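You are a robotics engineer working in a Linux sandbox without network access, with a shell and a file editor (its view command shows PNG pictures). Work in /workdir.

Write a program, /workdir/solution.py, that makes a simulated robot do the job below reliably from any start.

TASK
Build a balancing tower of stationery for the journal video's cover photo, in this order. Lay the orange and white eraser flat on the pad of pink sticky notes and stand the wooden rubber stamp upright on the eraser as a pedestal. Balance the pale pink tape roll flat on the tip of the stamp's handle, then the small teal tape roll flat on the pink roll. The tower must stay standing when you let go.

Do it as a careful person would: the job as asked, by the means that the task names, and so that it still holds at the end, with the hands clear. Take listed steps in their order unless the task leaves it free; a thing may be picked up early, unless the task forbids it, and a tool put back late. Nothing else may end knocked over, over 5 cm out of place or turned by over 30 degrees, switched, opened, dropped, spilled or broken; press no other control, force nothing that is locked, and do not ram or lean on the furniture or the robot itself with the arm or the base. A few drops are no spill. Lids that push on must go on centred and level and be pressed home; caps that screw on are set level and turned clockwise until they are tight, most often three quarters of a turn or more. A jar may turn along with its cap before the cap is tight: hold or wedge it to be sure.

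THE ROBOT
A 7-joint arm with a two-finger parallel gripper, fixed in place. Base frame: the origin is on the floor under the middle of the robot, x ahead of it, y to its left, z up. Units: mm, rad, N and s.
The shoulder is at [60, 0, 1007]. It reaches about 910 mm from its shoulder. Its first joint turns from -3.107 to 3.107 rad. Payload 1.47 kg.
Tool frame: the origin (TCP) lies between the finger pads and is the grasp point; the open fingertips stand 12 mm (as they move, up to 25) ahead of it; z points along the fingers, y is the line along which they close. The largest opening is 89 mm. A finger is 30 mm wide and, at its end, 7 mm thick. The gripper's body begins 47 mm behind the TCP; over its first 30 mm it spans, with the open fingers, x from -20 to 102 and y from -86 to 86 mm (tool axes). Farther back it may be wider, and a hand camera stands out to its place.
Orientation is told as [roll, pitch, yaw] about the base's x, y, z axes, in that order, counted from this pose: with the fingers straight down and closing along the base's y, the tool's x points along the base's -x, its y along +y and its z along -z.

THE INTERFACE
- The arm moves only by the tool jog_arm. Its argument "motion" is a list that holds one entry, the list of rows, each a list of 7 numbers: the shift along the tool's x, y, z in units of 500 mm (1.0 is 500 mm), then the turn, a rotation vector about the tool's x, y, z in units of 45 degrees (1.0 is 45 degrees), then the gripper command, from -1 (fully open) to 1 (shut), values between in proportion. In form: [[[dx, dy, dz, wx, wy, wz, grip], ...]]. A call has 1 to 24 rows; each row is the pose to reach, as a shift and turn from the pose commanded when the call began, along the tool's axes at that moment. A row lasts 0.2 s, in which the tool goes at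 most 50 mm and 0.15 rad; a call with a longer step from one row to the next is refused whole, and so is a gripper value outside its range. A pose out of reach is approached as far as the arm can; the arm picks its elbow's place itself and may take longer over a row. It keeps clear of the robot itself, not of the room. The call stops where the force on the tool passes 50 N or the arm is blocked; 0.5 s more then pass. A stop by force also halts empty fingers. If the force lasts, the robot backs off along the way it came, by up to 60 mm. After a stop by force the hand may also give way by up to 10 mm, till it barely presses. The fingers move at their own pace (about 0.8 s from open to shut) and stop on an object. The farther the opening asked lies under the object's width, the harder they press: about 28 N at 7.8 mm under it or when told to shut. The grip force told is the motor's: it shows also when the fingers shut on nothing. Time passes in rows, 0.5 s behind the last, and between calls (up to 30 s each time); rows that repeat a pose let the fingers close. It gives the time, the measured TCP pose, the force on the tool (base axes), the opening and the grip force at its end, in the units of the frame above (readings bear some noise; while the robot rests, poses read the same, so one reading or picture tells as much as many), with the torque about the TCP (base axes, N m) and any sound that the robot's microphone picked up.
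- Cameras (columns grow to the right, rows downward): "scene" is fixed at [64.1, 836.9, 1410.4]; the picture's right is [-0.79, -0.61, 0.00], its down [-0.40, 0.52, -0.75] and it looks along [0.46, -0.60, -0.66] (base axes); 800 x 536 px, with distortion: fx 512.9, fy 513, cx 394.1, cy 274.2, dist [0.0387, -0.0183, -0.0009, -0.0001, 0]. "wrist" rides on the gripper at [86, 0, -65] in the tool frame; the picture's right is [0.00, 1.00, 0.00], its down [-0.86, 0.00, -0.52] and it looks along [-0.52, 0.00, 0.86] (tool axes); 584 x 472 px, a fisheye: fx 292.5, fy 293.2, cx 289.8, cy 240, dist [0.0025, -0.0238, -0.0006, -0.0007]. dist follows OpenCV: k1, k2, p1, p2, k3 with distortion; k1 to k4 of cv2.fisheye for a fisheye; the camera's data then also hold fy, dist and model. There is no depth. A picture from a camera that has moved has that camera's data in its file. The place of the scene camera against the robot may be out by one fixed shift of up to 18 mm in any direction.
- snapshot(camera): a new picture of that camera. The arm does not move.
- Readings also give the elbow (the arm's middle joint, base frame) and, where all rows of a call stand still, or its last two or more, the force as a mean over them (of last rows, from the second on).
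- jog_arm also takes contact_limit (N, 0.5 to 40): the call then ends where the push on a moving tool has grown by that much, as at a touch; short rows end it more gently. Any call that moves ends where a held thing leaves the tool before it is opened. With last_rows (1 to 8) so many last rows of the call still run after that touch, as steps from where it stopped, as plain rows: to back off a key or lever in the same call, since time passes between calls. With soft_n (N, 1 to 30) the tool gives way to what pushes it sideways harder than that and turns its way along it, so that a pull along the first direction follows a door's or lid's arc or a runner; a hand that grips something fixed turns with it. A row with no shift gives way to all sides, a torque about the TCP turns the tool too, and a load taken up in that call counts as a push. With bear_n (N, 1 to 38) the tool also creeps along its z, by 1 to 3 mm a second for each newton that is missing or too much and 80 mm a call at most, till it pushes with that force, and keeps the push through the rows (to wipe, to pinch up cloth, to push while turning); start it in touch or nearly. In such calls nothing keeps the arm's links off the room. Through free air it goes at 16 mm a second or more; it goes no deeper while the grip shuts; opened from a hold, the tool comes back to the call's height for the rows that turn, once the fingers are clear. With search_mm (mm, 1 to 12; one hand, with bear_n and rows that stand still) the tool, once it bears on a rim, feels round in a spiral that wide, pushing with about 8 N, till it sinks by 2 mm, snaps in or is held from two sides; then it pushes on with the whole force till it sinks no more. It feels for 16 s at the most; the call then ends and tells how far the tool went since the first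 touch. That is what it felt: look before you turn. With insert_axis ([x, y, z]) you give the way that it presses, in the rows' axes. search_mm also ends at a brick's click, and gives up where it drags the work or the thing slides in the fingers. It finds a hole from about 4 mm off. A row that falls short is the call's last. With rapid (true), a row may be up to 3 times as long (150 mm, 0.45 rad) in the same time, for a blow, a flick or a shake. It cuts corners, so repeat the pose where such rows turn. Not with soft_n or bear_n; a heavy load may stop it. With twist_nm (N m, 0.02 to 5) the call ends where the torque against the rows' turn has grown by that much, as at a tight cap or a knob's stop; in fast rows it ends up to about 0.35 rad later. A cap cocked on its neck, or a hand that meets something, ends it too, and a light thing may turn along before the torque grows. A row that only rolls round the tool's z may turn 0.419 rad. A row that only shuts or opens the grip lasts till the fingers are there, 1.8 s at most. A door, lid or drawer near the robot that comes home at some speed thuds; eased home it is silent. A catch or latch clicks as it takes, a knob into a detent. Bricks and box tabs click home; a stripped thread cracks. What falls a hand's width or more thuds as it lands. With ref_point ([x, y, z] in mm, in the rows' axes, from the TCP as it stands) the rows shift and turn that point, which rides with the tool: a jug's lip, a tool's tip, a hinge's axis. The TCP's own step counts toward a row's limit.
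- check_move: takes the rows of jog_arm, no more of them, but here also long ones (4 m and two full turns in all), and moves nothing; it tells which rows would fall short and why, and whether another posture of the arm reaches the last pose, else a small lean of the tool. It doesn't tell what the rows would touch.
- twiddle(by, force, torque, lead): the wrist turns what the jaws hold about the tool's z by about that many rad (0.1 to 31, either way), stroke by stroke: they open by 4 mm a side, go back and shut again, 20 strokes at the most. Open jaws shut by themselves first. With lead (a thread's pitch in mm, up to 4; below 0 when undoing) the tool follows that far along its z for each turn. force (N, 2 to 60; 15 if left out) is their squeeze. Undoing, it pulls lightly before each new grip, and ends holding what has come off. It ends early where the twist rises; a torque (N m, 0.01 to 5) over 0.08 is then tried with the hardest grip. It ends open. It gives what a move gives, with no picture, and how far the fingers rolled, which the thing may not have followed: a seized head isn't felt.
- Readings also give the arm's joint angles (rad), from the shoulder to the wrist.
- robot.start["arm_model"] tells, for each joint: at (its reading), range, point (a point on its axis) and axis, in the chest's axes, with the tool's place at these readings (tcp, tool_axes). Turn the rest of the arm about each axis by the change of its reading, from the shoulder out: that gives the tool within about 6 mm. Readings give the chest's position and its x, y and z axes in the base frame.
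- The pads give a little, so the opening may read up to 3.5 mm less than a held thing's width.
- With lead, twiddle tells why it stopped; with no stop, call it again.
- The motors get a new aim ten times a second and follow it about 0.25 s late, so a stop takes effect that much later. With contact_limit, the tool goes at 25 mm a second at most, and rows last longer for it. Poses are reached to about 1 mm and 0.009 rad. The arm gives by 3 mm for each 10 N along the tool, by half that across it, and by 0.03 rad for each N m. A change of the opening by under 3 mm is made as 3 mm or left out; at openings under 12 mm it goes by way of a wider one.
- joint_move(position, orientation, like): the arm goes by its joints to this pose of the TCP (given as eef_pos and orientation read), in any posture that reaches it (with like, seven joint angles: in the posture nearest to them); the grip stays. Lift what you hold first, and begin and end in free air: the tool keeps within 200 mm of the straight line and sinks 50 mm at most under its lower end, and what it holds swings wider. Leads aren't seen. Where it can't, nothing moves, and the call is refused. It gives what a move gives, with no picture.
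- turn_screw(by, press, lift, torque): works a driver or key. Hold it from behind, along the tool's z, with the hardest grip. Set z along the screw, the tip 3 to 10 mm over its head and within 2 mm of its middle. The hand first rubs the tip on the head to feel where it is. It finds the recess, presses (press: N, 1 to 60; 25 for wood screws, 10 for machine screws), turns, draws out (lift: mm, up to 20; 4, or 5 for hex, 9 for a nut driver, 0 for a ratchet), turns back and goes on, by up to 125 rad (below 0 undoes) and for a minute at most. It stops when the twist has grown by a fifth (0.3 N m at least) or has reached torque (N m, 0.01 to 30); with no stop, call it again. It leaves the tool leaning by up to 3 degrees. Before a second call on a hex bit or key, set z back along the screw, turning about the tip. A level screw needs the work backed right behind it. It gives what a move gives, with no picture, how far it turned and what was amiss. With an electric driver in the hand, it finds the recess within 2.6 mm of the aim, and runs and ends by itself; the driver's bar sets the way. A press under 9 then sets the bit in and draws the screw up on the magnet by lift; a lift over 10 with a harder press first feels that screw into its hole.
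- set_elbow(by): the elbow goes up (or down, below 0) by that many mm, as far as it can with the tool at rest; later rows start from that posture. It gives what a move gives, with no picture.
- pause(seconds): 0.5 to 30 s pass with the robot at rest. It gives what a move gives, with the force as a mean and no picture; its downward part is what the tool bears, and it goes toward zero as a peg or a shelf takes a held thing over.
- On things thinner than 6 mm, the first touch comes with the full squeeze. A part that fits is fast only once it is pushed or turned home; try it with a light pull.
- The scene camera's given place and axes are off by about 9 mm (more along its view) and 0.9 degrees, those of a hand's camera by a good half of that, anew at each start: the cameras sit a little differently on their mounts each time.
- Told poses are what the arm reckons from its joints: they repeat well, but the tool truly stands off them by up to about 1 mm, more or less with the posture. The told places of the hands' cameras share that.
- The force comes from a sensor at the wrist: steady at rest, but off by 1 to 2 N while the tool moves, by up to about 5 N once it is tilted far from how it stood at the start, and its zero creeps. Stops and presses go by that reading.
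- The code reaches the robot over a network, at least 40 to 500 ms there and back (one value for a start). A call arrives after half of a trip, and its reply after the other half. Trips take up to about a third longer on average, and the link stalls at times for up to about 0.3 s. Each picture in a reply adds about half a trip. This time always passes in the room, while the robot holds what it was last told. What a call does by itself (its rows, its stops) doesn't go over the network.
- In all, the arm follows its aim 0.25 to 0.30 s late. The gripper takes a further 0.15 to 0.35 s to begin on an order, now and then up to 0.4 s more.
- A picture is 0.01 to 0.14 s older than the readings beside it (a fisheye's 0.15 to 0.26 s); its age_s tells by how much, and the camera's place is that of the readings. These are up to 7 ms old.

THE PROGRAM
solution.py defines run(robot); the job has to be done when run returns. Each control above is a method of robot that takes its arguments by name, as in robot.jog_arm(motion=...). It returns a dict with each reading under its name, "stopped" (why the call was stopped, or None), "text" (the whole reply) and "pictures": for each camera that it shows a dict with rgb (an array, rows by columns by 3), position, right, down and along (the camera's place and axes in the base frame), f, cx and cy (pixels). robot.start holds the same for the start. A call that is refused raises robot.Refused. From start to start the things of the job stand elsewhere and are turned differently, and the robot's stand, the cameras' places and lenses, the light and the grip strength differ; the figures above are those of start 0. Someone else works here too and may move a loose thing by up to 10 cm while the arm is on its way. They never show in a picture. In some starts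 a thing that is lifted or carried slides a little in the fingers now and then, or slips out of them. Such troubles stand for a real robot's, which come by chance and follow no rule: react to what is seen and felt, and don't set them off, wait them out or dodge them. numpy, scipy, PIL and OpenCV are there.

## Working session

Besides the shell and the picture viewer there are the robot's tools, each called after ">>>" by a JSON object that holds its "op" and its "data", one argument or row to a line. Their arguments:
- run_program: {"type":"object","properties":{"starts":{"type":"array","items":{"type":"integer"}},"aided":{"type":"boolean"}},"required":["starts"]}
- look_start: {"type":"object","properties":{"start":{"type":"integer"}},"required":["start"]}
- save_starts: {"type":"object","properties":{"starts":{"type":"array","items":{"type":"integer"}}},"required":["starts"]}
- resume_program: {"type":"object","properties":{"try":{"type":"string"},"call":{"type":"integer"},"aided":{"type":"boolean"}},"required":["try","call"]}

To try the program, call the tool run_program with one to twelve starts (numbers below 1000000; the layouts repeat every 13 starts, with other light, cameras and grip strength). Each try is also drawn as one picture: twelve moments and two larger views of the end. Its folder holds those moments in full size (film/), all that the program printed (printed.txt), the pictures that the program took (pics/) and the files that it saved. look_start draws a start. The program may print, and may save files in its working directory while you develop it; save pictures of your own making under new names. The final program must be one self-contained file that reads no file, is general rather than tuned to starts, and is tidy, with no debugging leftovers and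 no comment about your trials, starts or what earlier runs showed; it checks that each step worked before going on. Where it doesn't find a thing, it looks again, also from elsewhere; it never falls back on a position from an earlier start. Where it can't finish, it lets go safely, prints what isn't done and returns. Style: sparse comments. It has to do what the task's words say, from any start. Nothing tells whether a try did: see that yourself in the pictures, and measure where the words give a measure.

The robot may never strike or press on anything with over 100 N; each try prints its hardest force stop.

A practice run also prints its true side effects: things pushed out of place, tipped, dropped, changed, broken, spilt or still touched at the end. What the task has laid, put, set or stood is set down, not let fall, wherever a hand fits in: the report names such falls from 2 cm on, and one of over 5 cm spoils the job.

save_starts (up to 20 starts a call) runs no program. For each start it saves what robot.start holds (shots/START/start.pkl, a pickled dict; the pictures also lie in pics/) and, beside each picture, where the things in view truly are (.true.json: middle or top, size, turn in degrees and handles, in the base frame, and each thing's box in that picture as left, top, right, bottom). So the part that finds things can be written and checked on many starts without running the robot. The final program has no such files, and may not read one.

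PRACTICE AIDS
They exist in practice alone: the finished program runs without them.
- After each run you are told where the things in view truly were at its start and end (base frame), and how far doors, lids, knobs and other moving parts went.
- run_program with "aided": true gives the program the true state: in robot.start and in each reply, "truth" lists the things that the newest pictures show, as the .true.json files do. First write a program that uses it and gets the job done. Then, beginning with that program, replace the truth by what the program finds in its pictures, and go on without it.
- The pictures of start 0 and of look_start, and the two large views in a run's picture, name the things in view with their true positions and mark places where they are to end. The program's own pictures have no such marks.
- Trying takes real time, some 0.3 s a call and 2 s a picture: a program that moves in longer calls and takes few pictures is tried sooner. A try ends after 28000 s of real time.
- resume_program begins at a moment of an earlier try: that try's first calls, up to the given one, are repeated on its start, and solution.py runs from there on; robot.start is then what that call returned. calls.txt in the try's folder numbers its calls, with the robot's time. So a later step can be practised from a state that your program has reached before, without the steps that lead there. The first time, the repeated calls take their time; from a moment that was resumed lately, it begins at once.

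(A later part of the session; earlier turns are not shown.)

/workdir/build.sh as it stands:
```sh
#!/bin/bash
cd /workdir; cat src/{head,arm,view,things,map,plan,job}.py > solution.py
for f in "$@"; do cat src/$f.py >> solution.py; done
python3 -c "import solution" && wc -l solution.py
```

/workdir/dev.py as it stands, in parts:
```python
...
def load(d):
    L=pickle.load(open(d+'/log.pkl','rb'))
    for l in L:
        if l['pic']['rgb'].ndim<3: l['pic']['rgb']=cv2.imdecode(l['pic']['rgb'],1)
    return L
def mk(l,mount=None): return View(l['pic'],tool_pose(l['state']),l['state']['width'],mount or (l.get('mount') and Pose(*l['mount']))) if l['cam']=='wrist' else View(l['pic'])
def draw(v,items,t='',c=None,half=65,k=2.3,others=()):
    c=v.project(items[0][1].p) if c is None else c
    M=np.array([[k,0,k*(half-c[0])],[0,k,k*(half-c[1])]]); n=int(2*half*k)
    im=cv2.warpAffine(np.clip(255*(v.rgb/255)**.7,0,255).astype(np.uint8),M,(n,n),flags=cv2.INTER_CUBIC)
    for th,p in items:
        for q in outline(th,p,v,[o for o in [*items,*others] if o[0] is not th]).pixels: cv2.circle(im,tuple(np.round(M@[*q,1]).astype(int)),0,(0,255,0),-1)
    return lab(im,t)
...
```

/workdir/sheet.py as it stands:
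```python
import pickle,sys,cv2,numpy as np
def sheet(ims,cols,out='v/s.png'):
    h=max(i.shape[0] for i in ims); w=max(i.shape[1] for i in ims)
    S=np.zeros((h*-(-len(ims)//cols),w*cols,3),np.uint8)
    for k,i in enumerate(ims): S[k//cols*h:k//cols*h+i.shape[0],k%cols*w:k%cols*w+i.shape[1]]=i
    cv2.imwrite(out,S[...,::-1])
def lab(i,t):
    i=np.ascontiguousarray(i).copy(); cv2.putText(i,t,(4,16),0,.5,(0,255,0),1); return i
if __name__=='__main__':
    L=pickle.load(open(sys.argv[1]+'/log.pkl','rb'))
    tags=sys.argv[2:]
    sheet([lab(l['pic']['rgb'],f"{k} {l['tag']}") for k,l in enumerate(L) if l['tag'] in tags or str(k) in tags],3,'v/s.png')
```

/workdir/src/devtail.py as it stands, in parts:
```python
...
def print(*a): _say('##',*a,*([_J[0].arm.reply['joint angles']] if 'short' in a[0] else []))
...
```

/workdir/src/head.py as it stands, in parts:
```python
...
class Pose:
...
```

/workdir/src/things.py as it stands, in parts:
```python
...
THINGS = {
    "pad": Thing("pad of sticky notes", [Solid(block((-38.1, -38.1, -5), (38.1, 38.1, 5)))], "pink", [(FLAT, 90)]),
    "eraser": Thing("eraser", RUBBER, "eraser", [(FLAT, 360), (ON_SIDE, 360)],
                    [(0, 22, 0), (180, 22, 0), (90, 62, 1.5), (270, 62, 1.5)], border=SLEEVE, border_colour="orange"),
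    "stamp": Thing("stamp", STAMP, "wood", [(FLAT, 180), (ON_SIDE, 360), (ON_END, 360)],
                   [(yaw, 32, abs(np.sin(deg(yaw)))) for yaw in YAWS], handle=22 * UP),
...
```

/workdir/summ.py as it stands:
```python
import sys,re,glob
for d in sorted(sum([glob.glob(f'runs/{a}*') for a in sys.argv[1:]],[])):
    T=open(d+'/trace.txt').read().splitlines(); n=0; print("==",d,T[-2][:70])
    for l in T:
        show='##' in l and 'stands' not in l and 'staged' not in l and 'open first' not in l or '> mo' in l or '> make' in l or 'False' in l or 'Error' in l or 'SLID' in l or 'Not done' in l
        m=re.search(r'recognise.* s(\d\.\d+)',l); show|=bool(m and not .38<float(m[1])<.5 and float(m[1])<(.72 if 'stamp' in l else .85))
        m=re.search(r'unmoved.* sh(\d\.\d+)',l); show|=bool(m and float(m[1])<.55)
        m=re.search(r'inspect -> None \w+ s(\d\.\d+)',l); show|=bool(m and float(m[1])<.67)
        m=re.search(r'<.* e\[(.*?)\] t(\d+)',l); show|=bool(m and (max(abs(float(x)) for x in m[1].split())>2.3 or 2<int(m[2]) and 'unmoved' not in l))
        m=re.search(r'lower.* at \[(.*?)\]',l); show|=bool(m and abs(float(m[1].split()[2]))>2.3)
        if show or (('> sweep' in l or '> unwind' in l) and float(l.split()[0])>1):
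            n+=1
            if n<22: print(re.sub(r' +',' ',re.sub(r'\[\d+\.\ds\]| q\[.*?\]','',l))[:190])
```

>>> {"op": "run_program", "data": {
  "starts": [41,43],
  "aided": true
}}

```text
start 41: the program ran to its end; ended at 466 s after 224 calls; force stops 0; side effects: none; picture: runs/013_start41/film.png
truly, at the start (base frame, mm): eraser middle [611.0, 287.0, 756.0], turned -78.0 degrees; sticky notes middle [441.0, 506.0, 755.0], turned 61.0 degrees; rubber stamp middle [476.0, 339.0, 789.0], turned -54.0 degrees; washi tape roll middle [544.0, 241.0, 757.0], turned -56.0 degrees; washi tape roll middle [263.0, 451.0, 757.0], turned 163.0 degrees
truly, at the end (base frame, mm): eraser middle [441.0, 505.0, 766.0], turned 61.0 degrees; sticky notes middle [441.0, 506.0, 755.0], turned 61.0 degrees; rubber stamp middle [441.0, 505.0, 811.0], turned -119.0 degrees; washi tape roll middle [441.0, 505.0, 850.0], turned -28.0 degrees; washi tape roll middle [441.0, 505.0, 865.0], turned 147.0 degrees; magenta gel pen cap middle [604.0, 680.0, 885.0], turned 112.0 degrees; black fineliner cap middle [629.0, 671.0, 879.0], turned 109.0 degrees; pink highlighter cap middle [594.0, 714.0, 866.0], turned 122.0 degrees; purple-ink brush pen middle [521.0, 651.0, 761.0], turned 44.0 degrees; washi tape roll middle [325.0, 622.0, 757.0], turned -45.0 degrees; blue fineliner cap middle [653.0, 680.0, 879.0], turned 127.0 degrees; purple pen cap middle [610.0, 523.0, 755.0], turned 77.0 degrees; magenta gel pen middle [611.0, 687.0, 827.0], turned 112.0 degrees; grey fineliner cap middle [606.0, 744.0, 879.0], turned -145.0 degrees; black fineliner middle [629.0, 680.0, 824.0], turned 109.0 degrees; pink highlighter middle [603.0, 713.0, 818.0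], turned 122.0 degrees
truly, parts that move: thermal printer design dial turns from -45 (shut) to 45 (open) degrees: -0 at the start, -0 to -0 on the way, -0 at the end; print key slides from 0 (shut) to 2 (open) mm: -0 at the start, -0 to -0 on the way, -0 at the end; thermal printer power switch slides from 0 (shut) to 10 (open) mm: 0 at the start, 0 to 0 on the way, 0 at the end; thermal printer lid turns from 0 (shut) to 105 (open) degrees: -0 at the start, -0 to -0 on the way, -0 at the end; october page turns from 0 (shut) to 178 (open) degrees: -0 at the start, -0 to -0 on the way, -0 at the end; blank page turns from 0 (shut) to 178 (open) degrees: -0 at the start, -0 to -0 on the way, -0 at the end; tracker page turns from 0 (shut) to 124 (open) degrees: -0.3 at the start, -0.3 to -0.3 on the way, -0.3 at the end; tracker page fold turns from 0 (shut) to 60 (open) degrees: 0 at the start, 0 to 0 on the way, 0 at the end

start 43: the program ran to its end; ended at 692 s after 371 calls; force stops 0; side effects: none; picture: runs/013_start43/film.png
truly, at the start (base frame, mm): eraser middle [589.0, 147.0, 756.0], turned 151.0 degrees; sticky notes middle [279.0, 480.0, 755.0], turned -167.0 degrees; rubber stamp middle [623.0, 267.0, 789.0], turned 100.0 degrees; washi tape roll middle [531.0, 469.0, 757.0], turned 38.0 degrees; washi tape roll middle [438.0, 409.0, 757.0], turned 117.0 degrees
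truly, at the end (base frame, mm): eraser middle [480.0, 338.0, 756.0], turned 84.0 degrees; sticky notes middle [279.0, 480.0, 755.0], turned -167.0 degrees; rubber stamp middle [623.0, 267.0, 789.0], turned 100.0 degrees; washi tape roll middle [531.0, 469.0, 757.0], turned 38.0 degrees; washi tape roll middle [448.0, 394.0, 757.0], turned 112.0 degrees; washi tape roll middle [387.0, 632.0, 757.0], turned -45.0 degrees; purple pen cap middle [716.0, 488.0, 755.0], turned 77.0 degrees; purple-ink brush pen middle [627.0, 616.0, 761.0], turned 44.0 degrees; magenta gel pen cap middle [710.0, 645.0, 885.0], turned 112.0 degrees; black fineliner cap middle [735.0, 635.0, 879.0], turned 109.0 degrees; pencil middle [785.0, 432.0, 754.0], turned 33.0 degrees; striped planet sticker middle [454.0, 707.0, 766.0], turned -45.0 degrees; blue fineliner cap middle [759.0, 644.0, 879.0], turned 127.0 degrees; magenta gel pen middle [717.0, 652.0, 827.0], turned 112.0 degrees; october page middle [584.0, 696.0, 757.0], turned to -0.0 degrees (shut 0.0, open 178.0); bullet journal middle [583.0, 697.0, 753.0], turned -45.0 degrees
truly, parts that move: october page turns from 0 (shut) to 178 (open) degrees: -0 at the start, -0 to -0 on the way, -0 at the end; thermal printer design dial turns from -45 (shut) to 45 (open) degrees: -0 at the start, -0 to -0 on the way, -0 at the end; print key slides from 0 (shut) to 2 (open) mm: -0 at the start, -0 to -0 on the way, -0 at the end; blank page turns from 0 (shut) to 178 (open) degrees: -0 at the start, -0 to -0 on the way, -0 at the end; tracker page fold turns from 0 (shut) to 60 (open) degrees: 0 at the start, 0 to 0 on the way, 0 at the end; tracker page turns from 0 (shut) to 124 (open) degrees: -0.3 at the start, -0.3 to -0.3 on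 the way, -0.3 at the end; tracker page fold turns from 0 (shut) to 60 (open) degrees: -0.6 at the start, -0.6 to -0.6 on the way, -0.6 at the end; tracker page fold turns from 0 (shut) to 60 (open) degrees: 0.8 at the start, 0.8 to 0.8 on the way, 0.8 at the end
```

```bash
cd /workdir && python3 summ.py 013
```

```text
== runs/013_start41  462.4 ## The tower stands.
 74.7 ## CHAOS eraser f
 104.0 > move_aside eraser
 111.1 unmoved eraser v16 -> False d[-0.6 3.6 0. ] n79 sh0.08 ag0.00 
 111.1 ## Beginning the step anew: the eraser is no longer where it was.
 132.8 > move_aside eraser
 174.2 recognise eraser [612.9 170.3 762.5] -> [613.1 174.9 760.9] y-0 t90.0 s0.98 <eraser e[ 0.1 -0.1 -0.1] t90> 
 174.2 > move_aside eraser
 286.0 ## CHAOS stamp s
== runs/013_start43  682.9 ## Not done, as too many steps went wrong. Not on the tower: er
 62.6 ## CHAOS eraser f
 76.1 ## Beginning the step anew: the arm fell short of a pose. [1.253, 0.789, -0.314, 1.672, -1.157, 1.157, -0.78]
 80.8 ## Beginning the step anew: the arm fell short of a pose. [0.674, 0.443, -0.019, 1.997, -0.056, 0.702, -0.604]
 88.1 lower [482.9 323. 772.3] y45 t180.0 -> True at [0.2 0. 4.3] F[-0.2, -0.1, 0.5] 
 94.4 > unwind 749.4109833787508 0
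 114.5 ## CHAOS eraser f
 118.1 ## Beginning the step anew: the held thing slipped out of the fingers.
 139.9 ## CHAOS eraser f
 146.0 ## Beginning the step anew: the arm fell short of a pose. [1.155, 0.775, -0.188, 1.665, -1.234, 1.216, -0.763]
 150.2 ## Beginning the step anew: the arm fell short of a pose. [0.487, 0.449, 0.178, 2.004, -0.183, 0.698, -1.04]
 159.1 lower [482.4 322.6 772.1] y45 t180.0 -> True at [0.3 0.6 2.5] F[0.2, 0.0, 0.6] 
 165.2 > unwind 749.4109833787508 0
 185.9 ## CHAOS eraser f
 193.6 ## Beginning the step anew: the arm fell short of a pose. [1.061, 0.768, -0.072, 1.658, -1.29, 1.272, -0.75]
 196.8 ## Beginning the step anew: the arm fell short of a pose. [0.791, 0.506, 0.017, 1.916, -0.855, 0.808, -0.133]
 214.1 > unwind 749.4109833787508 0
 234.6 ## CHAOS eraser f
 237.7 ## Beginning the step anew: the held thing slipped out of the fingers.
 262.4 ## CHAOS eraser f
 269.8 ## Beginning the step anew: the held thing slipped out of the fingers.
 292.5 ## CHAOS eraser f
```

```bash
cd /workdir && sed -n 8,22p runs/013_start43/trace.txt | cut -c1-200; sed -n 36,50p runs/013_start43/calls.txt | cut -c1-260; python3 - <<'E'
import pickle,glob
s=pickle.load(open(sorted(glob.glob('/workdir/shots/*/start.pkl'))[0],'rb')); print(s['arm_model']['range']); print(s['arm_model']['point'],s['arm_model']['tcp'])
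E
grep -n "CHAOS stamp" -A8 runs/013_start41/trace.txt | cut -c1-200
```

```text
  60.0 unmoved eraser v13 -> True d[-0.3  0.8 -0. ] n80 sh0.90 ag0.90 <eraser e[-1.   0.8 -0.5] t0> [0.1s]
  62.6 ## CHAOS eraser f
  76.1 ## Beginning the step anew: the arm fell short of a pose. [1.253, 0.789, -0.314, 1.672, -1.157, 1.157, -0.78]
  76.1 > put_aside
  80.8 ## Beginning the step anew: the arm fell short of a pose. [0.674, 0.443, -0.019, 1.997, -0.056, 0.702, -0.604]
  80.8 > put_aside
  88.1 lower [482.9 323.  772.3] y45 t180.0 -> True at [0.2 0.  4.3] F[-0.2, -0.1, 0.5] q[0.717, 0.482, -0.07, 1.984, 0.052, 0.679, -0.173] [0.0s]
  94.4 > unwind 749.4109833787508 0
 103.3 recognise eraser [482.3 322.3 759.8] -> [482.9 321.4 755.5] y-45 t0.0 s0.92 <eraser e[-0.1  0.4 -0.5] t0>  [0.3s]
 103.3 grasp [482.9 321.4 755.5] y-45 t0.0  -> G([ 0.   0.  16.5] y90 t180.0 w62 o84)  [0.0s]
 103.3 > pick eraser G([ 0.   0.  16.5] y90 t180.0 w62 o84)
 108.3 unmoved eraser v16 -> True d[-0.6 -0.4 -0. ] n81 sh0.94 ag0.90 <eraser e[-0.1  0.4 -0.5] t0> [0.1s]
 111.9 unmoved eraser v17 -> True d[-0.5  0.1 -0. ] n80 sh0.95 ag0.95 <eraser e[-0.1  0.4 -0.5] t0> [0.1s]
 114.5 ## CHAOS eraser f
 118.1 ## Beginning the step anew: the held thing slipped out of the fingers.
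36 80.8 s jog_arm
37 83.3 s jog_arm
38 84.5 s jog_arm
39 86.2 s jog_arm
40 88.1 s jog_arm
41 89.6 s jog_arm
42 91.6 s jog_arm
43 93.4 s jog_arm
44 94.4 s jog_arm
45 96.3 s jog_arm
46 97.3 s joint_move
47 99.5 s jog_arm
48 99.6 s snapshot
49 103.3 s jog_arm
50 103.4 s snapshot
[[-3.05433, 3.05433], [-2.02458, 2.05949], [-3.05433, 3.05433], [-0.05236, 3.15905], [-3.05433, 3.05433], [-1.65806, 3.10669], [-3.05433, 3.05433]]
[[60.0, 0.0, 0.0], [60.0, 0.0, 0.0], [80.1, -145.7, 253.4], [127.0, -123.9, 262.2], [418.0, 68.8, 223.5], [418.0, 68.8, 223.5], [476.4, 117.4, 126.5]] [476.5, 117.4, -23.3]
53: 286.0 ## CHAOS stamp s
54- 300.8 ## Beginning the step anew: staged drop.
55- 313.6 recognise stamp [602.  375.  848.7] -> [572.  414.6 788.8] y36 t0.0 s0.90 <rubber e[-0.  -0.4 -0.2] t0>  [2.1s]
56- 313.6 grasp [572.  414.6 788.8] y36 t0.0  -> G([ 0.  0. 26.] y-0 t180.0 w32 o54)  [0.0s]
57- 313.6 > pick stamp G([ 0.  0. 26.] y-0 t180.0 w32 o54)
58- 322.0 unmoved stamp v41 -> True d[-0.   0.2 -0. ] n92 sh0.95 ag0.97 <rubber e[-0.  -0.4 -0.2] t0> [0.1s]
59- 326.5 unmoved stamp v42 -> True d[ 0.2  0.1 -0. ] n101 sh0.92 ag0.92 <rubber e[-0.  -0.4 -0.2] t0> [0.1s]
60- 329.8 > stack
61- 333.6 follow_slide v43 -> None hold [-0.1  0.  25.3] y-0 t180.0 now [-0.   0.2  0.6]  sh0.93 w31.1 <rubber e[-0.9  0.1  0.1] t1> [0.2s]
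```

```bash
cd /workdir && cat > solution.py <<'E'
def run(robot):
    print(robot.start['text'][:700]); r=robot.pause(seconds=1); print(r['eef_pos'],r['orientation'])
E
```

```text
(no output)
```

>>> {"op": "resume_program", "data": {
  "try": "013_start43",
  "call": 36
}}

```text
start 43: the program ran to its end; ended at 82 s after 1 calls; force stops 0; side effects: eraser is still touched; picture: runs/014_start43/film.png
truly, at the start (base frame, mm): eraser middle [589.0, 147.0, 756.0], turned 151.0 degrees; sticky notes middle [279.0, 480.0, 755.0], turned -167.0 degrees; rubber stamp middle [623.0, 267.0, 789.0], turned 100.0 degrees; washi tape roll middle [531.0, 469.0, 757.0], turned 38.0 degrees; washi tape roll middle [438.0, 409.0, 757.0], turned 117.0 degrees
truly, at the end (base frame, mm): eraser middle [485.0, 314.0, 770.0], turned -16.0 degrees; sticky notes middle [279.0, 480.0, 755.0], turned -167.0 degrees; rubber stamp middle [623.0, 267.0, 789.0], turned 100.0 degrees; washi tape roll middle [531.0, 469.0, 757.0], turned 38.0 degrees; washi tape roll middle [441.0, 408.0, 757.0], turned 117.0 degrees; pencil middle [785.0, 432.0, 754.0], turned 33.0 degrees; washi tape roll middle [387.0, 632.0, 757.0], turned -45.0 degrees
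truly, parts that move: october page turns from 0 (shut) to 178 (open) degrees: -0 at the start, -0 to -0 on the way, -0 at the end; thermal printer design dial turns from -45 (shut) to 45 (open) degrees: -0 at the start, -0 to -0 on the way, -0 at the end; tracker page turns from 0 (shut) to 124 (open) degrees: -0.3 at the start, -0.3 to -0.3 on the way, -0.3 at the end; tracker page fold turns from 0 (shut) to 60 (open) degrees: 0 at the start, 0 to 0 on the way, 0 at the end; tracker page fold turns from 0 (shut) to 60 (open) degrees: -0.6 at the start, -0.6 to -0.6 on the way, -0.6 at the end; tracker page fold turns from 0 (shut) to 60 (open) degrees: 0.8 at the start, 0.8 to 0.8 on the way, 0.8 at the end; journal cover turns from 179 (shut) to 0 (open) degrees: -0 at the start, -0 to -0 on the way, -0 at the end; tracker page fold turns from 0 (shut) to 60 (open) degrees: 0 at the start, 0 to 0 on the way, 0 at the end
clock: 80.8
eef_pos: [483.8, 317.4, 790.8]
orientation: [0.035, -0.026, -1.84]
force: [-0.1, 0.1, -0.1]
mean force: [-0.05, 0.09, 0.02]
wrist_torque: [-0.02, -0.02, 0.01]
width: 62.0
gripper_force: 27.5
joint angles: [0.674, 0.443, -0.019, 1.997, -0.056, 0.702, -0.604]
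elbow: [195.9, 106.9, 1249.0]
joints allow a turn about the tool's z of: [4.363, -3.142]
chest position: [-0.1, 0.1, 1006.9]
chest axes: [[1.0, 0.0, 0.0], [0.0, 1.0, 0.0], [0.0, 0.0, 1.0]]
[483.8, 317.5, 790.8] [0.035, -0.026, -1.84]
```

```bash
cd /workdir && ./build.sh; sed -n 30,36p runs/013_start43/calls.txt
```

```text
1393 solution.py
30 60.1 s snapshot
31 62.6 s jog_arm
32 66.2 s jog_arm
33 69.6 s jog_arm
34 73.0 s jog_arm
35 76.1 s jog_arm
36 80.8 s jog_arm
```

```bash
cd /workdir; ./build.sh devtail chaos; echo "_MODES=dict(eraser='e',stamp='en',pink='n',teal='n')" >> solution.py
```

```text
1481 solution.py
```

>>> {"op": "run_program", "data": {
  "starts": [44,45,47],
  "aided": true
}}

```text
start 44: the program ran to its end; ended at 1232 s after 605 calls; force stops 0; side effects: washi was dropped, not set down; washi was dropped, not set down; picture: runs/015_start44/film.png
truly, at the start (base frame, mm): eraser middle [537.0, 306.0, 756.0], turned -49.0 degrees; sticky notes middle [582.0, 444.0, 755.0], turned 131.0 degrees; rubber stamp middle [437.0, 467.0, 789.0], turned -125.0 degrees; washi tape roll middle [575.0, 240.0, 757.0], turned 7.0 degrees; washi tape roll middle [350.0, 472.0, 757.0], turned -117.0 degrees
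truly, at the end (base frame, mm): eraser middle [591.0, 436.0, 766.0], turned 34.0 degrees; sticky notes middle [584.0, 442.0, 755.0], turned 129.0 degrees; rubber stamp middle [590.0, 435.0, 811.0], turned -148.0 degrees; washi tape roll middle [590.0, 435.0, 850.0], turned 72.0 degrees; washi tape roll middle [591.0, 435.0, 865.0], turned -168.0 degrees; magenta gel pen cap middle [675.0, 680.0, 885.0], turned 112.0 degrees; purple pen cap middle [681.0, 523.0, 755.0], turned 77.0 degrees; black fineliner cap middle [699.0, 671.0, 879.0], turned 109.0 degrees; pencil middle [749.0, 467.0, 754.0], turned 33.0 degrees; blue fineliner cap middle [724.0, 680.0, 879.0], turned 127.0 degrees; washi tape roll middle [445.0, 574.0, 757.0], turned -45.0 degrees; pink highlighter cap middle [665.0, 714.0, 866.0], turned 122.0 degrees; purple-ink brush pen middle [591.0, 651.0, 761.0], turned 44.0 degrees; magenta gel pen middle [681.0, 687.0, 827.0], turned 112.0 degrees; black fineliner middle [700.0, 680.0, 824.0], turned 109.0 degrees; blue fineliner middle [719.0, 687.0, 824.0], turned 127.0 degrees
truly, parts that move: october page turns from 0 (shut) to 178 (open) degrees: -0 at the start, -0 to -0 on the way, -0 at the end; blank page turns from 0 (shut) to 178 (open) degrees: -0 at the start, -0 to -0 on the way, -0 at the end; thermal printer design dial turns from -45 (shut) to 45 (open) degrees: -0 at the start, -0 to -0 on the way, -0 at the end; print key slides from 0 (shut) to 2 (open) mm: -0 at the start, -0 to -0 on the way, -0 at the end; thermal printer power switch slides from 0 (shut) to 10 (open) mm: 0 at the start, 0 to 0 on the way, 0 at the end; tracker page turns from 0 (shut) to 124 (open) degrees: -0.3 at the start, -0.3 to -0.3 on the way, -0.3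 at the end; sticker pack end flap turns from 0 (shut) to 178 (open) degrees: -0 at the start, -0 to -0 on the way, -0 at the end; sticker sheet fold turns from 0 (shut) to 70 (open) degrees: 0.9 at the start, 0.9 to 0.9 on the way, 0.9 at the end

start 45: the program ran to its end; ended at 676 s after 329 calls; force stops 0; side effects: washi tipped; washi was pushed out of place; picture: runs/015_start45/film.png
truly, at the start (base frame, mm): eraser middle [576.0, 36.0, 756.0], turned 8.0 degrees; sticky notes middle [428.0, 337.0, 755.0], turned 129.0 degrees; rubber stamp middle [356.0, 264.0, 789.0], turned 22.0 degrees; washi tape roll middle [638.0, 101.0, 757.0], turned -102.0 degrees; washi tape roll middle [239.0, 552.0, 757.0], turned 87.0 degrees
truly, at the end (base frame, mm): eraser middle [429.0, 334.0, 766.0], turned 37.0 degrees; sticky notes middle [428.0, 337.0, 755.0], turned 129.0 degrees; rubber stamp middle [429.0, 335.0, 811.0], turned -141.0 degrees; washi tape roll middle [429.0, 335.0, 850.0], turned -97.0 degrees; washi tape roll middle [429.0, 335.0, 865.0], turned 130.0 degrees; striped planet sticker middle [489.0, 460.0, 766.0], turned -45.0 degrees; coral sunburst sticker middle [470.0, 477.0, 766.0], turned -45.0 degrees; slim teal star sticker middle [493.0, 483.0, 766.0], turned -45.0 degrees; washi tape roll middle [353.0, 483.0, 757.0], turned -41.0 degrees; tracker page fold middle [558.0, 511.0, 764.0], turned to 0.0 degrees (shut 0.0, open 60.0); tracker page middle [566.0, 503.0, 761.0], turned to -0.3 degrees (shut 0.0, open 124.0); tracker page fold middle [540.0, 528.0, 766.0], turned to -0.6 degrees (shut 0.0, open 60.0); october page middle [619.0, 449.0, 757.0], turned to -0.0 degrees (shut 0.0, open 178.0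); bullet journal middle [619.0, 449.0, 753.0], turned -45.0 degrees; tracker page fold middle [512.0, 557.0, 763.0], turned to 0.8 degrees (shut 0.0, open 60.0); magenta gel pen cap middle [746.0, 397.0, 885.0], turned 112.0 degrees
truly, parts that move: october page turns from 0 (shut) to 178 (open) degrees: -0 at the start, -0 to -0 on the way, -0 at the end; thermal printer design dial turns from -45 (shut) to 45 (open) degrees: -0 at the start, -0 to -0 on the way, -0 at the end; blank page turns from 0 (shut) to 178 (open) degrees: -0 at the start, -0 to -0 on the way, -0 at the end; tracker page turns from 0 (shut) to 124 (open) degrees: -0.3 at the start, -0.3 to -0.3 on the way, -0.3 at the end; tracker page fold turns from 0 (shut) to 60 (open) degrees: -0.6 at the start, -0.6 to -0.6 on the way, -0.6 at the end; tracker page fold turns from 0 (shut) to 60 (open) degrees: 0.8 at the start, 0.8 to 0.8 on the way, 0.8 at the end; tracker page fold turns from 0 (shut) to 60 (open) degrees: 0 at the start, 0 to 0 on the way, 0 at the end; journal cover turns from 179 (shut) to 0 (open) degrees: -0 at the start, -0 to -0 on the way, -0 at the end

start 47: the program ran to its end; ended at 618 s after 319 calls; force stops 0; side effects: washi tipped; washi on the floor; washi was dropped, not set down; picture: runs/015_start47/film.png
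truly, at the start (base frame, mm): eraser middle [404.0, 419.0, 756.0], turned -43.0 degrees; sticky notes middle [194.0, 569.0, 755.0], turned 47.0 degrees; rubber stamp middle [613.0, 381.0, 789.0], turned 84.0 degrees; washi tape roll middle [517.0, 274.0, 757.0], turned 1.0 degrees; washi tape roll middle [95.0, 684.0, 757.0], turned 111.0 degrees
truly, at the end (base frame, mm): eraser middle [196.0, 567.0, 766.0], turned 50.0 degrees; sticky notes middle [194.0, 570.0, 755.0], turned 47.0 degrees; rubber stamp middle [197.0, 567.0, 811.0], turned 51.0 degrees; washi tape roll middle [196.0, 567.0, 850.0], turned 81.0 degrees; washi tape roll middle [296.0, 722.0, 757.0], turned -45.0 degrees; coral sunburst sticker middle [399.0, 760.0, 766.0], turned -45.0 degrees; striped planet sticker middle [418.0, 742.0, 766.0], turned -45.0 degrees; slim teal star sticker middle [422.0, 765.0, 766.0], turned -45.0 degrees; gold tassel middle [288.0, 847.0, 751.0], turned -25.0 degrees; sticker pack end flap middle [296.0, 884.0, 759.0], turned to -0.0 degrees (shut 0.0, open 178.0); sticker sheet fold middle [301.0, 888.0, 758.0], turned to 0.9 degrees (shut 0.0, open 70.0); macaron sticker middle [341.0, 878.0, 759.0], turned -46.0 degrees; cheesecake sticker middle [310.0, 901.0, 759.0], turned -49.0 degrees; sticker book cover middle [335.0, 894.0, 757.0], turned to -0.0 degrees (shut 0.0, open 175.0); sticker book middle [335.0, 894.0, 753.0], turned -49.0 degrees; sticker sheet fold middle [324.0, 909.0, 758.0], turned to 1.7 degrees (shut 0.0, open 70.0)
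truly, parts that move: october page turns from 0 (shut) to 178 (open) degrees: -0 at the start, -0 to -0 on the way, -0 at the end; blank page turns from 0 (shut) to 178 (open) degrees: -0 at the start, -0 to -0 on the way, -0 at the end; thermal printer design dial turns from -45 (shut) to 45 (open) degrees: -0 at the start, -0 to -0 on the way, -0 at the end; print key slides from 0 (shut) to 2 (open) mm: -0 at the start, -0 to -0 on the way, -0 at the end; thermal printer power switch slides from 0 (shut) to 10 (open) mm: 0 at the start, 0 to 0 on the way, 0 at the end; tracker page turns from 0 (shut) to 124 (open) degrees: -0.3 at the start, -0.3 to -0.3 on the way, -0.3 at the end; tracker page fold turns from 0 (shut) to 60 (open) degrees: 0 at the start, 0 to 0 on the way, 0 at the end; tracker page fold turns from 0 (shut) to 60 (open) degrees: -0.6 at the start, -0.6 to -0.6 on the way, -0.6 at the end
```

```bash
cd /workdir && ./build.sh; python3 summ.py 015
```

```text
1393 solution.py
== runs/015_start44 1228.7 ## The tower stands.
 57.1 unmoved eraser v12 -> False d[-0.7 0.7 -0. ] n69 sh0.29 ag0.00 <eraser e[-48.4 -22.4 1.4] t0> 
 57.1 ## Beginning the step anew: the eraser is no longer where it was.
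 89.6 ## CHAOS eraser e
 106.1 recognise eraser [615.7 418.8 795.7] -> [625.8 405.9 767.3] y-49 t0.0 s0.76 <eraser e[ 0.8 -1.1 5.3] t12> 
 112.2 unmoved eraser v21 -> True d[ 1.4 -1.2 -0. ] n70 sh0.68 ag0.82 <eraser e[ 0.8 -1.1 5.3] t12> 
 116.0 unmoved eraser v22 -> False d[ 2.7 -2.4 0. ] n64 sh0.48 ag0.68 <eraser e[ 0.8 -1.1 5.3] t12> 
 116.0 ## Beginning the step anew: the eraser is no longer where it was.
 128.1 recognise eraser [625.8 405.9 767.3] -> [626.1 405.4 767.3] y-49 t0.0 s0.77 <eraser e[ 1.1 -1.6 5.3] t12> 
 134.3 unmoved eraser v25 -> True d[ 0.7 -0.7 -0. ] n70 sh0.71 ag0.83 <eraser e[ 1.1 -1.6 5.3] t12> 
 138.0 unmoved eraser v26 -> True d[ 2.3 -2.2 -0. ] n64 sh0.49 ag0.69 <eraser e[ 1.1 -1.6 5.3] t12> 
 144.6 follow_slide v27 -> None hold [ 0.1 0.4 26.3] y0 t167.0 now [-0.2 0. 0.2] SLID sh0.99 w21.8 <eraser e[ 0.6 -0.5 0.9] t12> 
 153.1 follow_slide v28 -> None hold [ 0.1 0.4 26.3] y0 t167.0 now [ 0. -0.1 0.2] SLID sh1.00 w21.8 <eraser e[ 1.2 -0.6 0.6] t1> 
 186.5 ## CHAOS stamp n
 201.9 recognise stamp [568.3 461.6 840.3] -> [542.2 508.3 767.3] y-140 t90.0 s0.62 <rubber e[ 1.2 -0.7 -1.2] t97> 
 220.2 recognise stamp [542.2 508.3 767.3] -> [542.2 508.7 767.3] y-139 t90.0 s0.64 <rubber e[ 1.2 -0.3 -1.2] t97> 
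 220.2 > move_aside stamp
 239.1 ## Beginning the step anew: the fingers missed the stamp.
 252.4 recognise stamp [542.2 508.7 767.3] -> [548.1 503.5 770. ] y-137 t99.7 s0.73 <rubber e[ 0.1 -0.5 1. ] t100> 
 252.4 > move_aside stamp
 267.4 ## Beginning the step anew: the fingers missed the stamp.
 280.8 recognise stamp [548.1 503.5 770. ] -> [549.7 502.3 770.3] y-138 t100.3 s0.73 <rubber e[ 0.7 -0.7 1.3] t101> 
== runs/015_start45  672.3 ## The tower stands.
 65.1 ## CHAOS eraser e
 85.6 recognise eraser [461.6 310.3 794.1] -> [473. 297.5 761.8] y38 t90.0 s0.67 <eraser e[ 0. -0.5 0.8] t90> 
 98.8 recognise eraser [473. 297.5 761.8] -> [473.1 297.4 761.8] y39 t90.0 s0.88 <eraser e[ 0.1 -0.6 0.8] t90> 
 98.8 > move_aside eraser
 137.2 recognise eraser [522.4 257.8 761.1] -> [521.8 254.4 756.8] y-15 t0.0 s0.77 <eraser e[-0.2 -0.6 0.8] t0> 
 174.3 inspect -> None eraser s0.63 off[-0.2 -0.4 11. ] raised[ 0.1 -0.2 -0.7] loose t5.2 s0.60 <eraser e[-0. -0.4 0.7] t0> 
 196.7 ## CHAOS stamp n
 212.9 recognise stamp [414.2 354.2 839.9] -> [383.7 397.8 766.7] y-142 t90.0 s0.64 <rubber e[-0.3 -1.2 -2.3] t99> 
 230.7 recognise stamp [383.7 397.8 766.7] -> [383.9 397.8 766.7] y-143 t90.0 s0.55 <rubber e[-0.1 -1.2 -2.3] t99> 
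 230.7 > sweep 750.6852432742178 560 1.3
 230.7 > unwind 750.6852432742178 160
 294.5 recognise stamp [384.3 397.5 766.7] -> [383.9 398. 769.2] y-142 t97.4 s0.70 <rubber e[-0.1 -1. 0.2] t99> 
 314.9 recognise stamp [383.9 398. 769.2] -> [384.5 398. 766.7] y-141 t90.0 s0.60 <rubber e[ 0.5 -1. -2.3] t99> 
 314.9 > move_aside stamp
 426.6 ## CHAOS pink n
 454.8 recognise pink [393.5 443.5 758.2] -> [393.7 443.6 758.2] y-1 t0.0 s0.74 <washi e[-0.3 -0.4 0.7] t0> 
 515.9 ## CHAOS teal n
 535.2 recognise teal [403.3 329.5 893.2] -> [479. 254.7 768.4] y18 t90.0 s0.17 <eraser e[ 50. -79.3 2.4] t0> 
 549.6 recognise teal [403.3 329.5 893.2] -> [343.5 232.4 768.4] y66 t90.0 s0.25 <eraser e[ -85.5 -101.6 2.4] t0> 
 549.6 > sweep 750.6852432742178 560 1.3
 549.6 > unwind 750.6852432742178 160
== runs/015_start47  614.3 ## Not done, as the teal roll is nowhere to be seen. Not on the
 61.9 ## CHAOS eraser e
 80.2 recognise eraser [228. 543.9 793.6] -> [238.9 533.1 760.6] y52 t90.0 s0.94 <eraser e[ 0.9 0.1 -0.4] t90> 
 80.2 > move_aside eraser
 173.1 ## CHAOS stamp n
 192.7 recognise stamp [181.5 586.9 838.6] -> [133.8 624.6 765.5] y-133 t90.0 s0.61 <rubber e[0.8 0.6 0. ] t89> 
 211.9 recognise stamp [133.8 624.6 765.5] -> [133.9 624.4 765.5] y-133 t90.0 s0.72 <rubber e[0.9 0.4 0. ] t89> 
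 211.9 > move_aside stamp
 254.2 > unwind 749.5388009018325 0
 286.3 unmoved eraser v41 -> False d[ 1.3 -4.4 -0. ] n74 sh1.00 ag0.99 <eraser e[-0.3 4.1 -0.5] t0> 
 289.2 ## Beginning the step anew: the arm fell short of a pose. [1.185, 0.532, 0.176, 1.714, -0.11, 0.897, 0.656]
 292.3 ## Beginning the step anew: the arm fell short of a pose. [1.038, 0.457, 0.103, 1.829, -0.065, 0.866, 0.653]
 308.9 > unwind 749.5388009018325 0
 339.9 follow_slide v46 -> None hold [ 0.1 0. 24.1] y30 t180.0 now [-1. 0.1 1. ] SLID sh0.83 w30.8 <rubber e[ 0.2 -0.1 -0.7] t0> 
 339.9 unmoved eraser v46 -> False d[ 2. -3.3 -0. ] n74 sh1.00 ag1.00 <eraser e[-1.3 4.1 -0.5] t0> 
 347.2 inspect -> None eraser s0.57 off[ 1.8 -2.6 11. ] raised[-0.8 0.2 -1.3] loose t3.6 s0.59 <eraser e[ 0.4 -0.2 0. ] t0> 
 352.3 follow_slide v49 -> None hold [ 0.1 0. 24.1] y30 t180.0 now [-0.3 0.3 -0.6] SLID sh0.90 w30.8 <rubber e[-0.1 -0.1 -0.8] t1> 
 360.1 follow_slide v50 -> None hold [ 0.1 0. 24.1] y30 t180.0 now [-0.4 0.3 -0.6] SLID sh0.84 w30.8 <rubber e[ 0.8 0.3 -0.7] t1> 
 391.7 ## CHAOS pink n
 475.2 ## CHAOS teal n
 492.2 recognise teal [173.1 561.4 892.8] -> None s0.00 
 505.8 recognise teal [173.1 561.4 892.8] -> None s0.00 
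```

```bash
cd /workdir && f(){ sed -E 's/ +/ /g; s/\[[0-9.]+s\]//; s/ q\[[^]]*\]//' | cut -c1-175; }; awk '$1>218 && $1<440' runs/015_start44/trace.txt | grep -v "> pick\|> move_a\|> put" | f | head -28; echo; awk '$1>440' runs/015_start44/trace.txt | grep "##\|make_room" | f; echo; awk '$1>262 && $1<310' runs/015_start47/trace.txt | f; awk '$2>277 && $2<300' runs/015_start47/calls.txt
```

```text
 220.2 recognise stamp [542.2 508.3 767.3] -> [542.2 508.7 767.3] y-139 t90.0 s0.64 <rubber e[ 1.2 -0.3 -1.2] t97> 
 220.2 grasp [542.2 508.7 767.3] y-139 t90.0 -> G([16.1 0. 43.4] y80 t133.0 w32 o54) 
 232.7 unmoved stamp v40 -> True d[-0.8 0. -0. ] n118 sh0.66 ag0.60 <rubber e[ 1.2 -0.3 -1.2] t97> 
 236.5 unmoved stamp v41 -> True d[-0.4 -0.2 0. ] n118 sh0.68 ag0.63 <rubber e[ 1.2 -0.3 -1.2] t97> 
 239.1 ## Beginning the step anew: the fingers missed the stamp.
 252.4 recognise stamp [542.2 508.7 767.3] -> [548.1 503.5 770. ] y-137 t99.7 s0.73 <rubber e[ 0.1 -0.5 1. ] t100> 
 252.4 grasp [548.1 503.5 770. ] y-137 t99.7 -> G([18.5 0. 40.2] y82 t123.0 w32 o54) 
 261.6 unmoved stamp v44 -> True d[-0.5 0.6 -0. ] n121 sh0.76 ag0.66 <rubber e[ 0.1 -0.5 1. ] t100> 
 265.4 unmoved stamp v45 -> True d[-0.7 0.5 -0. ] n121 sh0.74 ag0.64 <rubber e[ 0.1 -0.5 1. ] t100> 
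 267.4 ## Beginning the step anew: the fingers missed the stamp.
 280.8 recognise stamp [548.1 503.5 770. ] -> [549.7 502.3 770.3] y-138 t100.3 s0.73 <rubber e[ 0.7 -0.7 1.3] t101> 
 280.8 grasp [549.7 502.3 770.3] y-138 t100.3 -> G([18.6 0. 40.1] y82 t122.3 w32 o54) 
 290.1 unmoved stamp v48 -> True d[-1.1 0.6 -0. ] n121 sh0.78 ag0.71 <rubber e[ 0.7 -0.7 1.3] t101> 
 293.6 unmoved stamp v49 -> True d[-1.1 0.5 -0. ] n122 sh0.75 ag0.63 <rubber e[ 0.7 -0.7 1.3] t101> 
 296.0 ## Beginning the step anew: the fingers missed the stamp.
 309.4 recognise stamp [549.7 502.3 770.3] -> [554.3 497.5 770.7] y-139 t102.2 s0.73 <rubber e[ 0.3 -0.5 0.7] t103> 
 309.4 grasp [554.3 497.5 770.7] y-139 t102.2 -> G([19. 0. 39.3] y82 t120.3 w32 o54) 
 319.2 unmoved stamp v52 -> True d[-0.7 0.4 -0. ] n118 sh0.81 ag0.70 <rubber e[ 0.3 -0.5 0.7] t103> 
 322.8 unmoved stamp v53 -> True d[-0.5 0.2 -0. ] n122 sh0.81 ag0.69 <rubber e[ 0.3 -0.5 0.7] t103> 
 325.1 ## Beginning the step anew: the fingers missed the stamp.
 338.4 recognise stamp [554.3 497.5 770.7] -> [555.3 496.4 771. ] y-140 t102.5 s0.73 <rubber e[ 0.3 -0.6 1. ] t103> 
 338.4 grasp [555.3 496.4 771. ] y-140 t102.5 -> G([19. 0. 39.3] y82 t120.0 w32 o54) 
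 348.1 unmoved stamp v56 -> True d[-0.7 0.4 -0. ] n118 sh0.85 ag0.76 <rubber e[ 0.3 -0.6 1. ] t103> 
 351.6 unmoved stamp v57 -> True d[-0.6 0.2 0. ] n122 sh0.74 ag0.69 <rubber e[ 0.3 -0.6 1. ] t103> 
 354.2 ## Beginning the step anew: the fingers missed the stamp.
 367.4 recognise stamp [555.3 496.4 771. ] -> [559.2 494.4 774.4] y-47 t108.0 s0.55 <rubber e[1.2 0.4 4.4] t103> 
 386.2 recognise stamp [559.2 494.4 774.4] -> [558.6 493.8 774.4] y-49 t108.0 s0.57 <rubber e[ 0.6 -0.2 4.4] t103> 
 386.2 > sweep 751.3331386789648 560 1.3

 483.2 ## Beginning the step anew: the fingers missed the stamp.
 535.4 ## Beginning the step anew: the fingers missed the stamp.
 587.7 ## Beginning the step anew: the fingers missed the stamp.
 640.9 ## Beginning the step anew: the fingers missed the stamp.
 692.9 ## Beginning the step anew: the fingers missed the stamp.
 749.5 ## Beginning the step anew: the fingers missed the stamp.
 803.4 ## Beginning the step anew: the fingers missed the stamp.
 856.6 ## Beginning the step anew: the fingers missed the stamp.
 927.7 ## Beginning the step anew: the stamp had to be moved into the open first.
 953.7 ## Beginning the step anew: the arm fell short of a pose. [0.799, 0.92, -0.169, 1.052, 0.143, 1.173, -0.089]
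 956.9 ## Beginning the step anew: the arm fell short of a pose. [0.84, 0.471, -0.175, 1.808, 0.101, 0.878, -0.169]
1065.8 ## CHAOS pink n
1070.0 ## Beginning the step anew: the held thing slipped out of the fingers.
1093.8 ## CHAOS pink n
1099.5 ## Beginning the step anew: staged drop.
1169.7 ## CHAOS teal n
1176.2 ## Beginning the step anew: staged drop.
1228.7 ## The tower stands.

 265.8 recognise stamp [301.4 507.4 789.5] -> [301.8 507.2 788.5] y61 t0.0 s0.93 <rubber e[ 0.8 0.2 -0.5] t0> 
 265.8 grasp [301.8 507.2 788.5] y61 t0.0 -> G([-0. 0. 26.] y-0 t180.0 w32 o54) 
 265.8 > pick stamp G([-0. 0. 26.] y-0 t180.0 w32 o54)
 275.8 unmoved stamp v39 -> True d[ 0.1 0. -0. ] n91 sh0.91 ag0.90 <rubber e[ 0.8 0.2 -0.5] t0> 
 279.7 unmoved stamp v40 -> True d[-0.3 -0.2 0. ] n101 sh0.91 ag0.82 <rubber e[ 0.8 0.2 -0.5] t0> 
 282.4 > stack
 286.3 follow_slide v41 -> None hold [-0. 0. 26.9] y-0 t180.0 now [-0.7 0.1 0.3] sh0.94 w31.3 <rubber e[ 0.3 0. -0.6] t0> 
 286.3 unmoved eraser v41 -> False d[ 1.3 -4.4 -0. ] n74 sh1.00 ag0.99 <eraser e[-0.3 4.1 -0.5] t0> 
 289.2 ## Beginning the step anew: the arm fell short of a pose. [1.185, 0.532, 0.176, 1.714, -0.11, 0.897, 0.656]
 289.2 > put_aside
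 292.3 ## Beginning the step anew: the arm fell short of a pose. [1.038, 0.457, 0.103, 1.829, -0.065, 0.866, 0.653]
 292.3 > put_aside
 302.3 lower [301.5 508.2 815.4] y60 t180.0 -> True at [ 0.1 -0.4 -0.2] F[-0.2, 0.6, 0.3] 
 308.9 > unwind 749.5388009018325 0
138 278.8 s jog_arm
139 279.7 s jog_arm
140 279.8 s snapshot
141 282.4 s jog_arm
142 286.3 s jog_arm
143 286.4 s snapshot
144 289.2 s jog_arm
145 292.3 s jog_arm
146 294.9 s jog_arm
147 296.1 s jog_arm
148 297.8 s jog_arm
```

```bash
cd /workdir && cat > solution.py <<'E'
def run(robot):
    print(robot.start['text'][:420].replace('\n','; '),robot.start['text'][-200:]); print(robot.start['stopped'])
E
cat > t.py <<'E'
from dev import *
L=load('runs/015_start47'); print({k:L[41]['state'][k] for k in('eef_pos','orientation')})
L=load('runs/015_start44'); ims=[]
for i in (38,41,44,45,57,58,59,60):
    l=L[i]; v=mk(l); ims.append(draw(v,[(THINGS['stamp'],Pose(*l['where']['stamp']))],f"{i} {l['tag']}",half=110,k=1.6))
sheet(ims,4)
E
python3 t.py; awk '$2>265 && $2<270' runs/015_start44/calls.txt
```

```text
{'eef_pos': [143.5, 514.1, 854.3], 'orientation': [-0.005, -0.007, -2.323]}
140 265.4 s jog_arm
141 265.5 s snapshot
142 267.4 s jog_arm
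143 269.1 s jog_arm
```

>>> {"op": "resume_program", "data": {
  "try": "015_start47",
  "call": 144
}}

```text
start 47: the program ran to its end; ended at 289 s after 0 calls; force stops 0; side effects: stamp is still touched; picture: runs/016_start47/film.png
truly, at the start (base frame, mm): eraser middle [404.0, 419.0, 756.0], turned -43.0 degrees; sticky notes middle [194.0, 569.0, 755.0], turned 47.0 degrees; rubber stamp middle [613.0, 381.0, 789.0], turned 84.0 degrees; washi tape roll middle [517.0, 274.0, 757.0], turned 1.0 degrees; washi tape roll middle [95.0, 684.0, 757.0], turned 111.0 degrees
truly, at the end (base frame, mm): eraser middle [196.0, 565.0, 766.0], turned 50.0 degrees; sticky notes middle [194.0, 569.0, 755.0], turned 47.0 degrees; rubber stamp middle [195.0, 571.0, 810.0], turned 43.0 degrees; washi tape roll middle [517.0, 274.0, 757.0], turned 1.0 degrees; washi tape roll middle [95.0, 684.0, 757.0], turned 111.0 degrees; washi tape roll middle [296.0, 722.0, 757.0], turned -45.0 degrees; coral sunburst sticker middle [399.0, 760.0, 766.0], turned -45.0 degrees; striped planet sticker middle [418.0, 742.0, 766.0], turned -45.0 degrees; gold tassel middle [288.0, 847.0, 751.0], turned -25.0 degrees; slim teal star sticker middle [422.0, 765.0, 766.0], turned -45.0 degrees; sticker pack end flap middle [296.0, 884.0, 759.0], turned to -0.0 degrees (shut 0.0, open 178.0); sticker sheet fold middle [301.0, 888.0, 758.0], turned to 0.9 degrees (shut 0.0, open 70.0); macaron sticker middle [341.0, 878.0, 759.0], turned -46.0 degrees; cheesecake sticker middle [310.0, 901.0, 759.0], turned -49.0 degrees; sticker book cover middle [335.0, 894.0, 757.0], turned to -0.0 degrees (shut 0.0, open 175.0); sticker book middle [335.0, 894.0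, 753.0], turned -49.0 degrees
truly, parts that move: october page turns from 0 (shut) to 178 (open) degrees: -0 at the start, -0 to -0 on the way, -0 at the end; blank page turns from 0 (shut) to 178 (open) degrees: -0 at the start, -0 to -0 on the way, -0 at the end; tracker page turns from 0 (shut) to 124 (open) degrees: -0.3 at the start, -0.3 to -0.3 on the way, -0.3 at the end; tracker page fold turns from 0 (shut) to 60 (open) degrees: 0 at the start, 0 to 0 on the way, 0 at the end; tracker page fold turns from 0 (shut) to 60 (open) degrees: -0.6 at the start, -0.6 to -0.6 on the way, -0.6 at the end; sticker pack end flap turns from 0 (shut) to 178 (open) degrees: -0 at the start, -0 to -0 on the way, -0 at the end; sticker sheet fold turns from 0 (shut) to 70 (open) degrees: 0.9 at the start, 0.9 to 0.9 on the way, 0.9 at the end; tracker page fold turns from 0 (shut) to 60 (open) degrees: 0 at the start, 0 to 0.8 on the way, 0 at the end
clock: 289.2; eef_pos: [195.8, 570.6, 836.7]; orientation: [-0.007, 0.005, -2.389]; force: [-0.7, -1.7, 8.9]; mean force: [-0.54, -1.8, 8.84]; wrist_torque: [-0.08, -0.08, 0.0]; width: 31.3; gripper_force: 16.9; joint angles: [1.185, 0.532, 0.176, 1.714, -0.11, 0.897, 0.656]; elbow: [123.8, 181.9, 1232.9]; joints allow a turn about the tool's z of: [2.793, -4.189]; chest position: [-0.0, -0.1, 1007.0]; chest axes: [[1.0, 0.0, 0. ow: [123.8, 181.9, 1232.9]
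joints allow a turn about the tool's z of: [2.793, -4.189]
chest position: [-0.0, -0.1, 1007.0]
chest axes: [[1.0, 0.0, 0.0001], [0.0, 1.0, 0.0002], [-0.0001, -0.0002, 1.0]]
None
```

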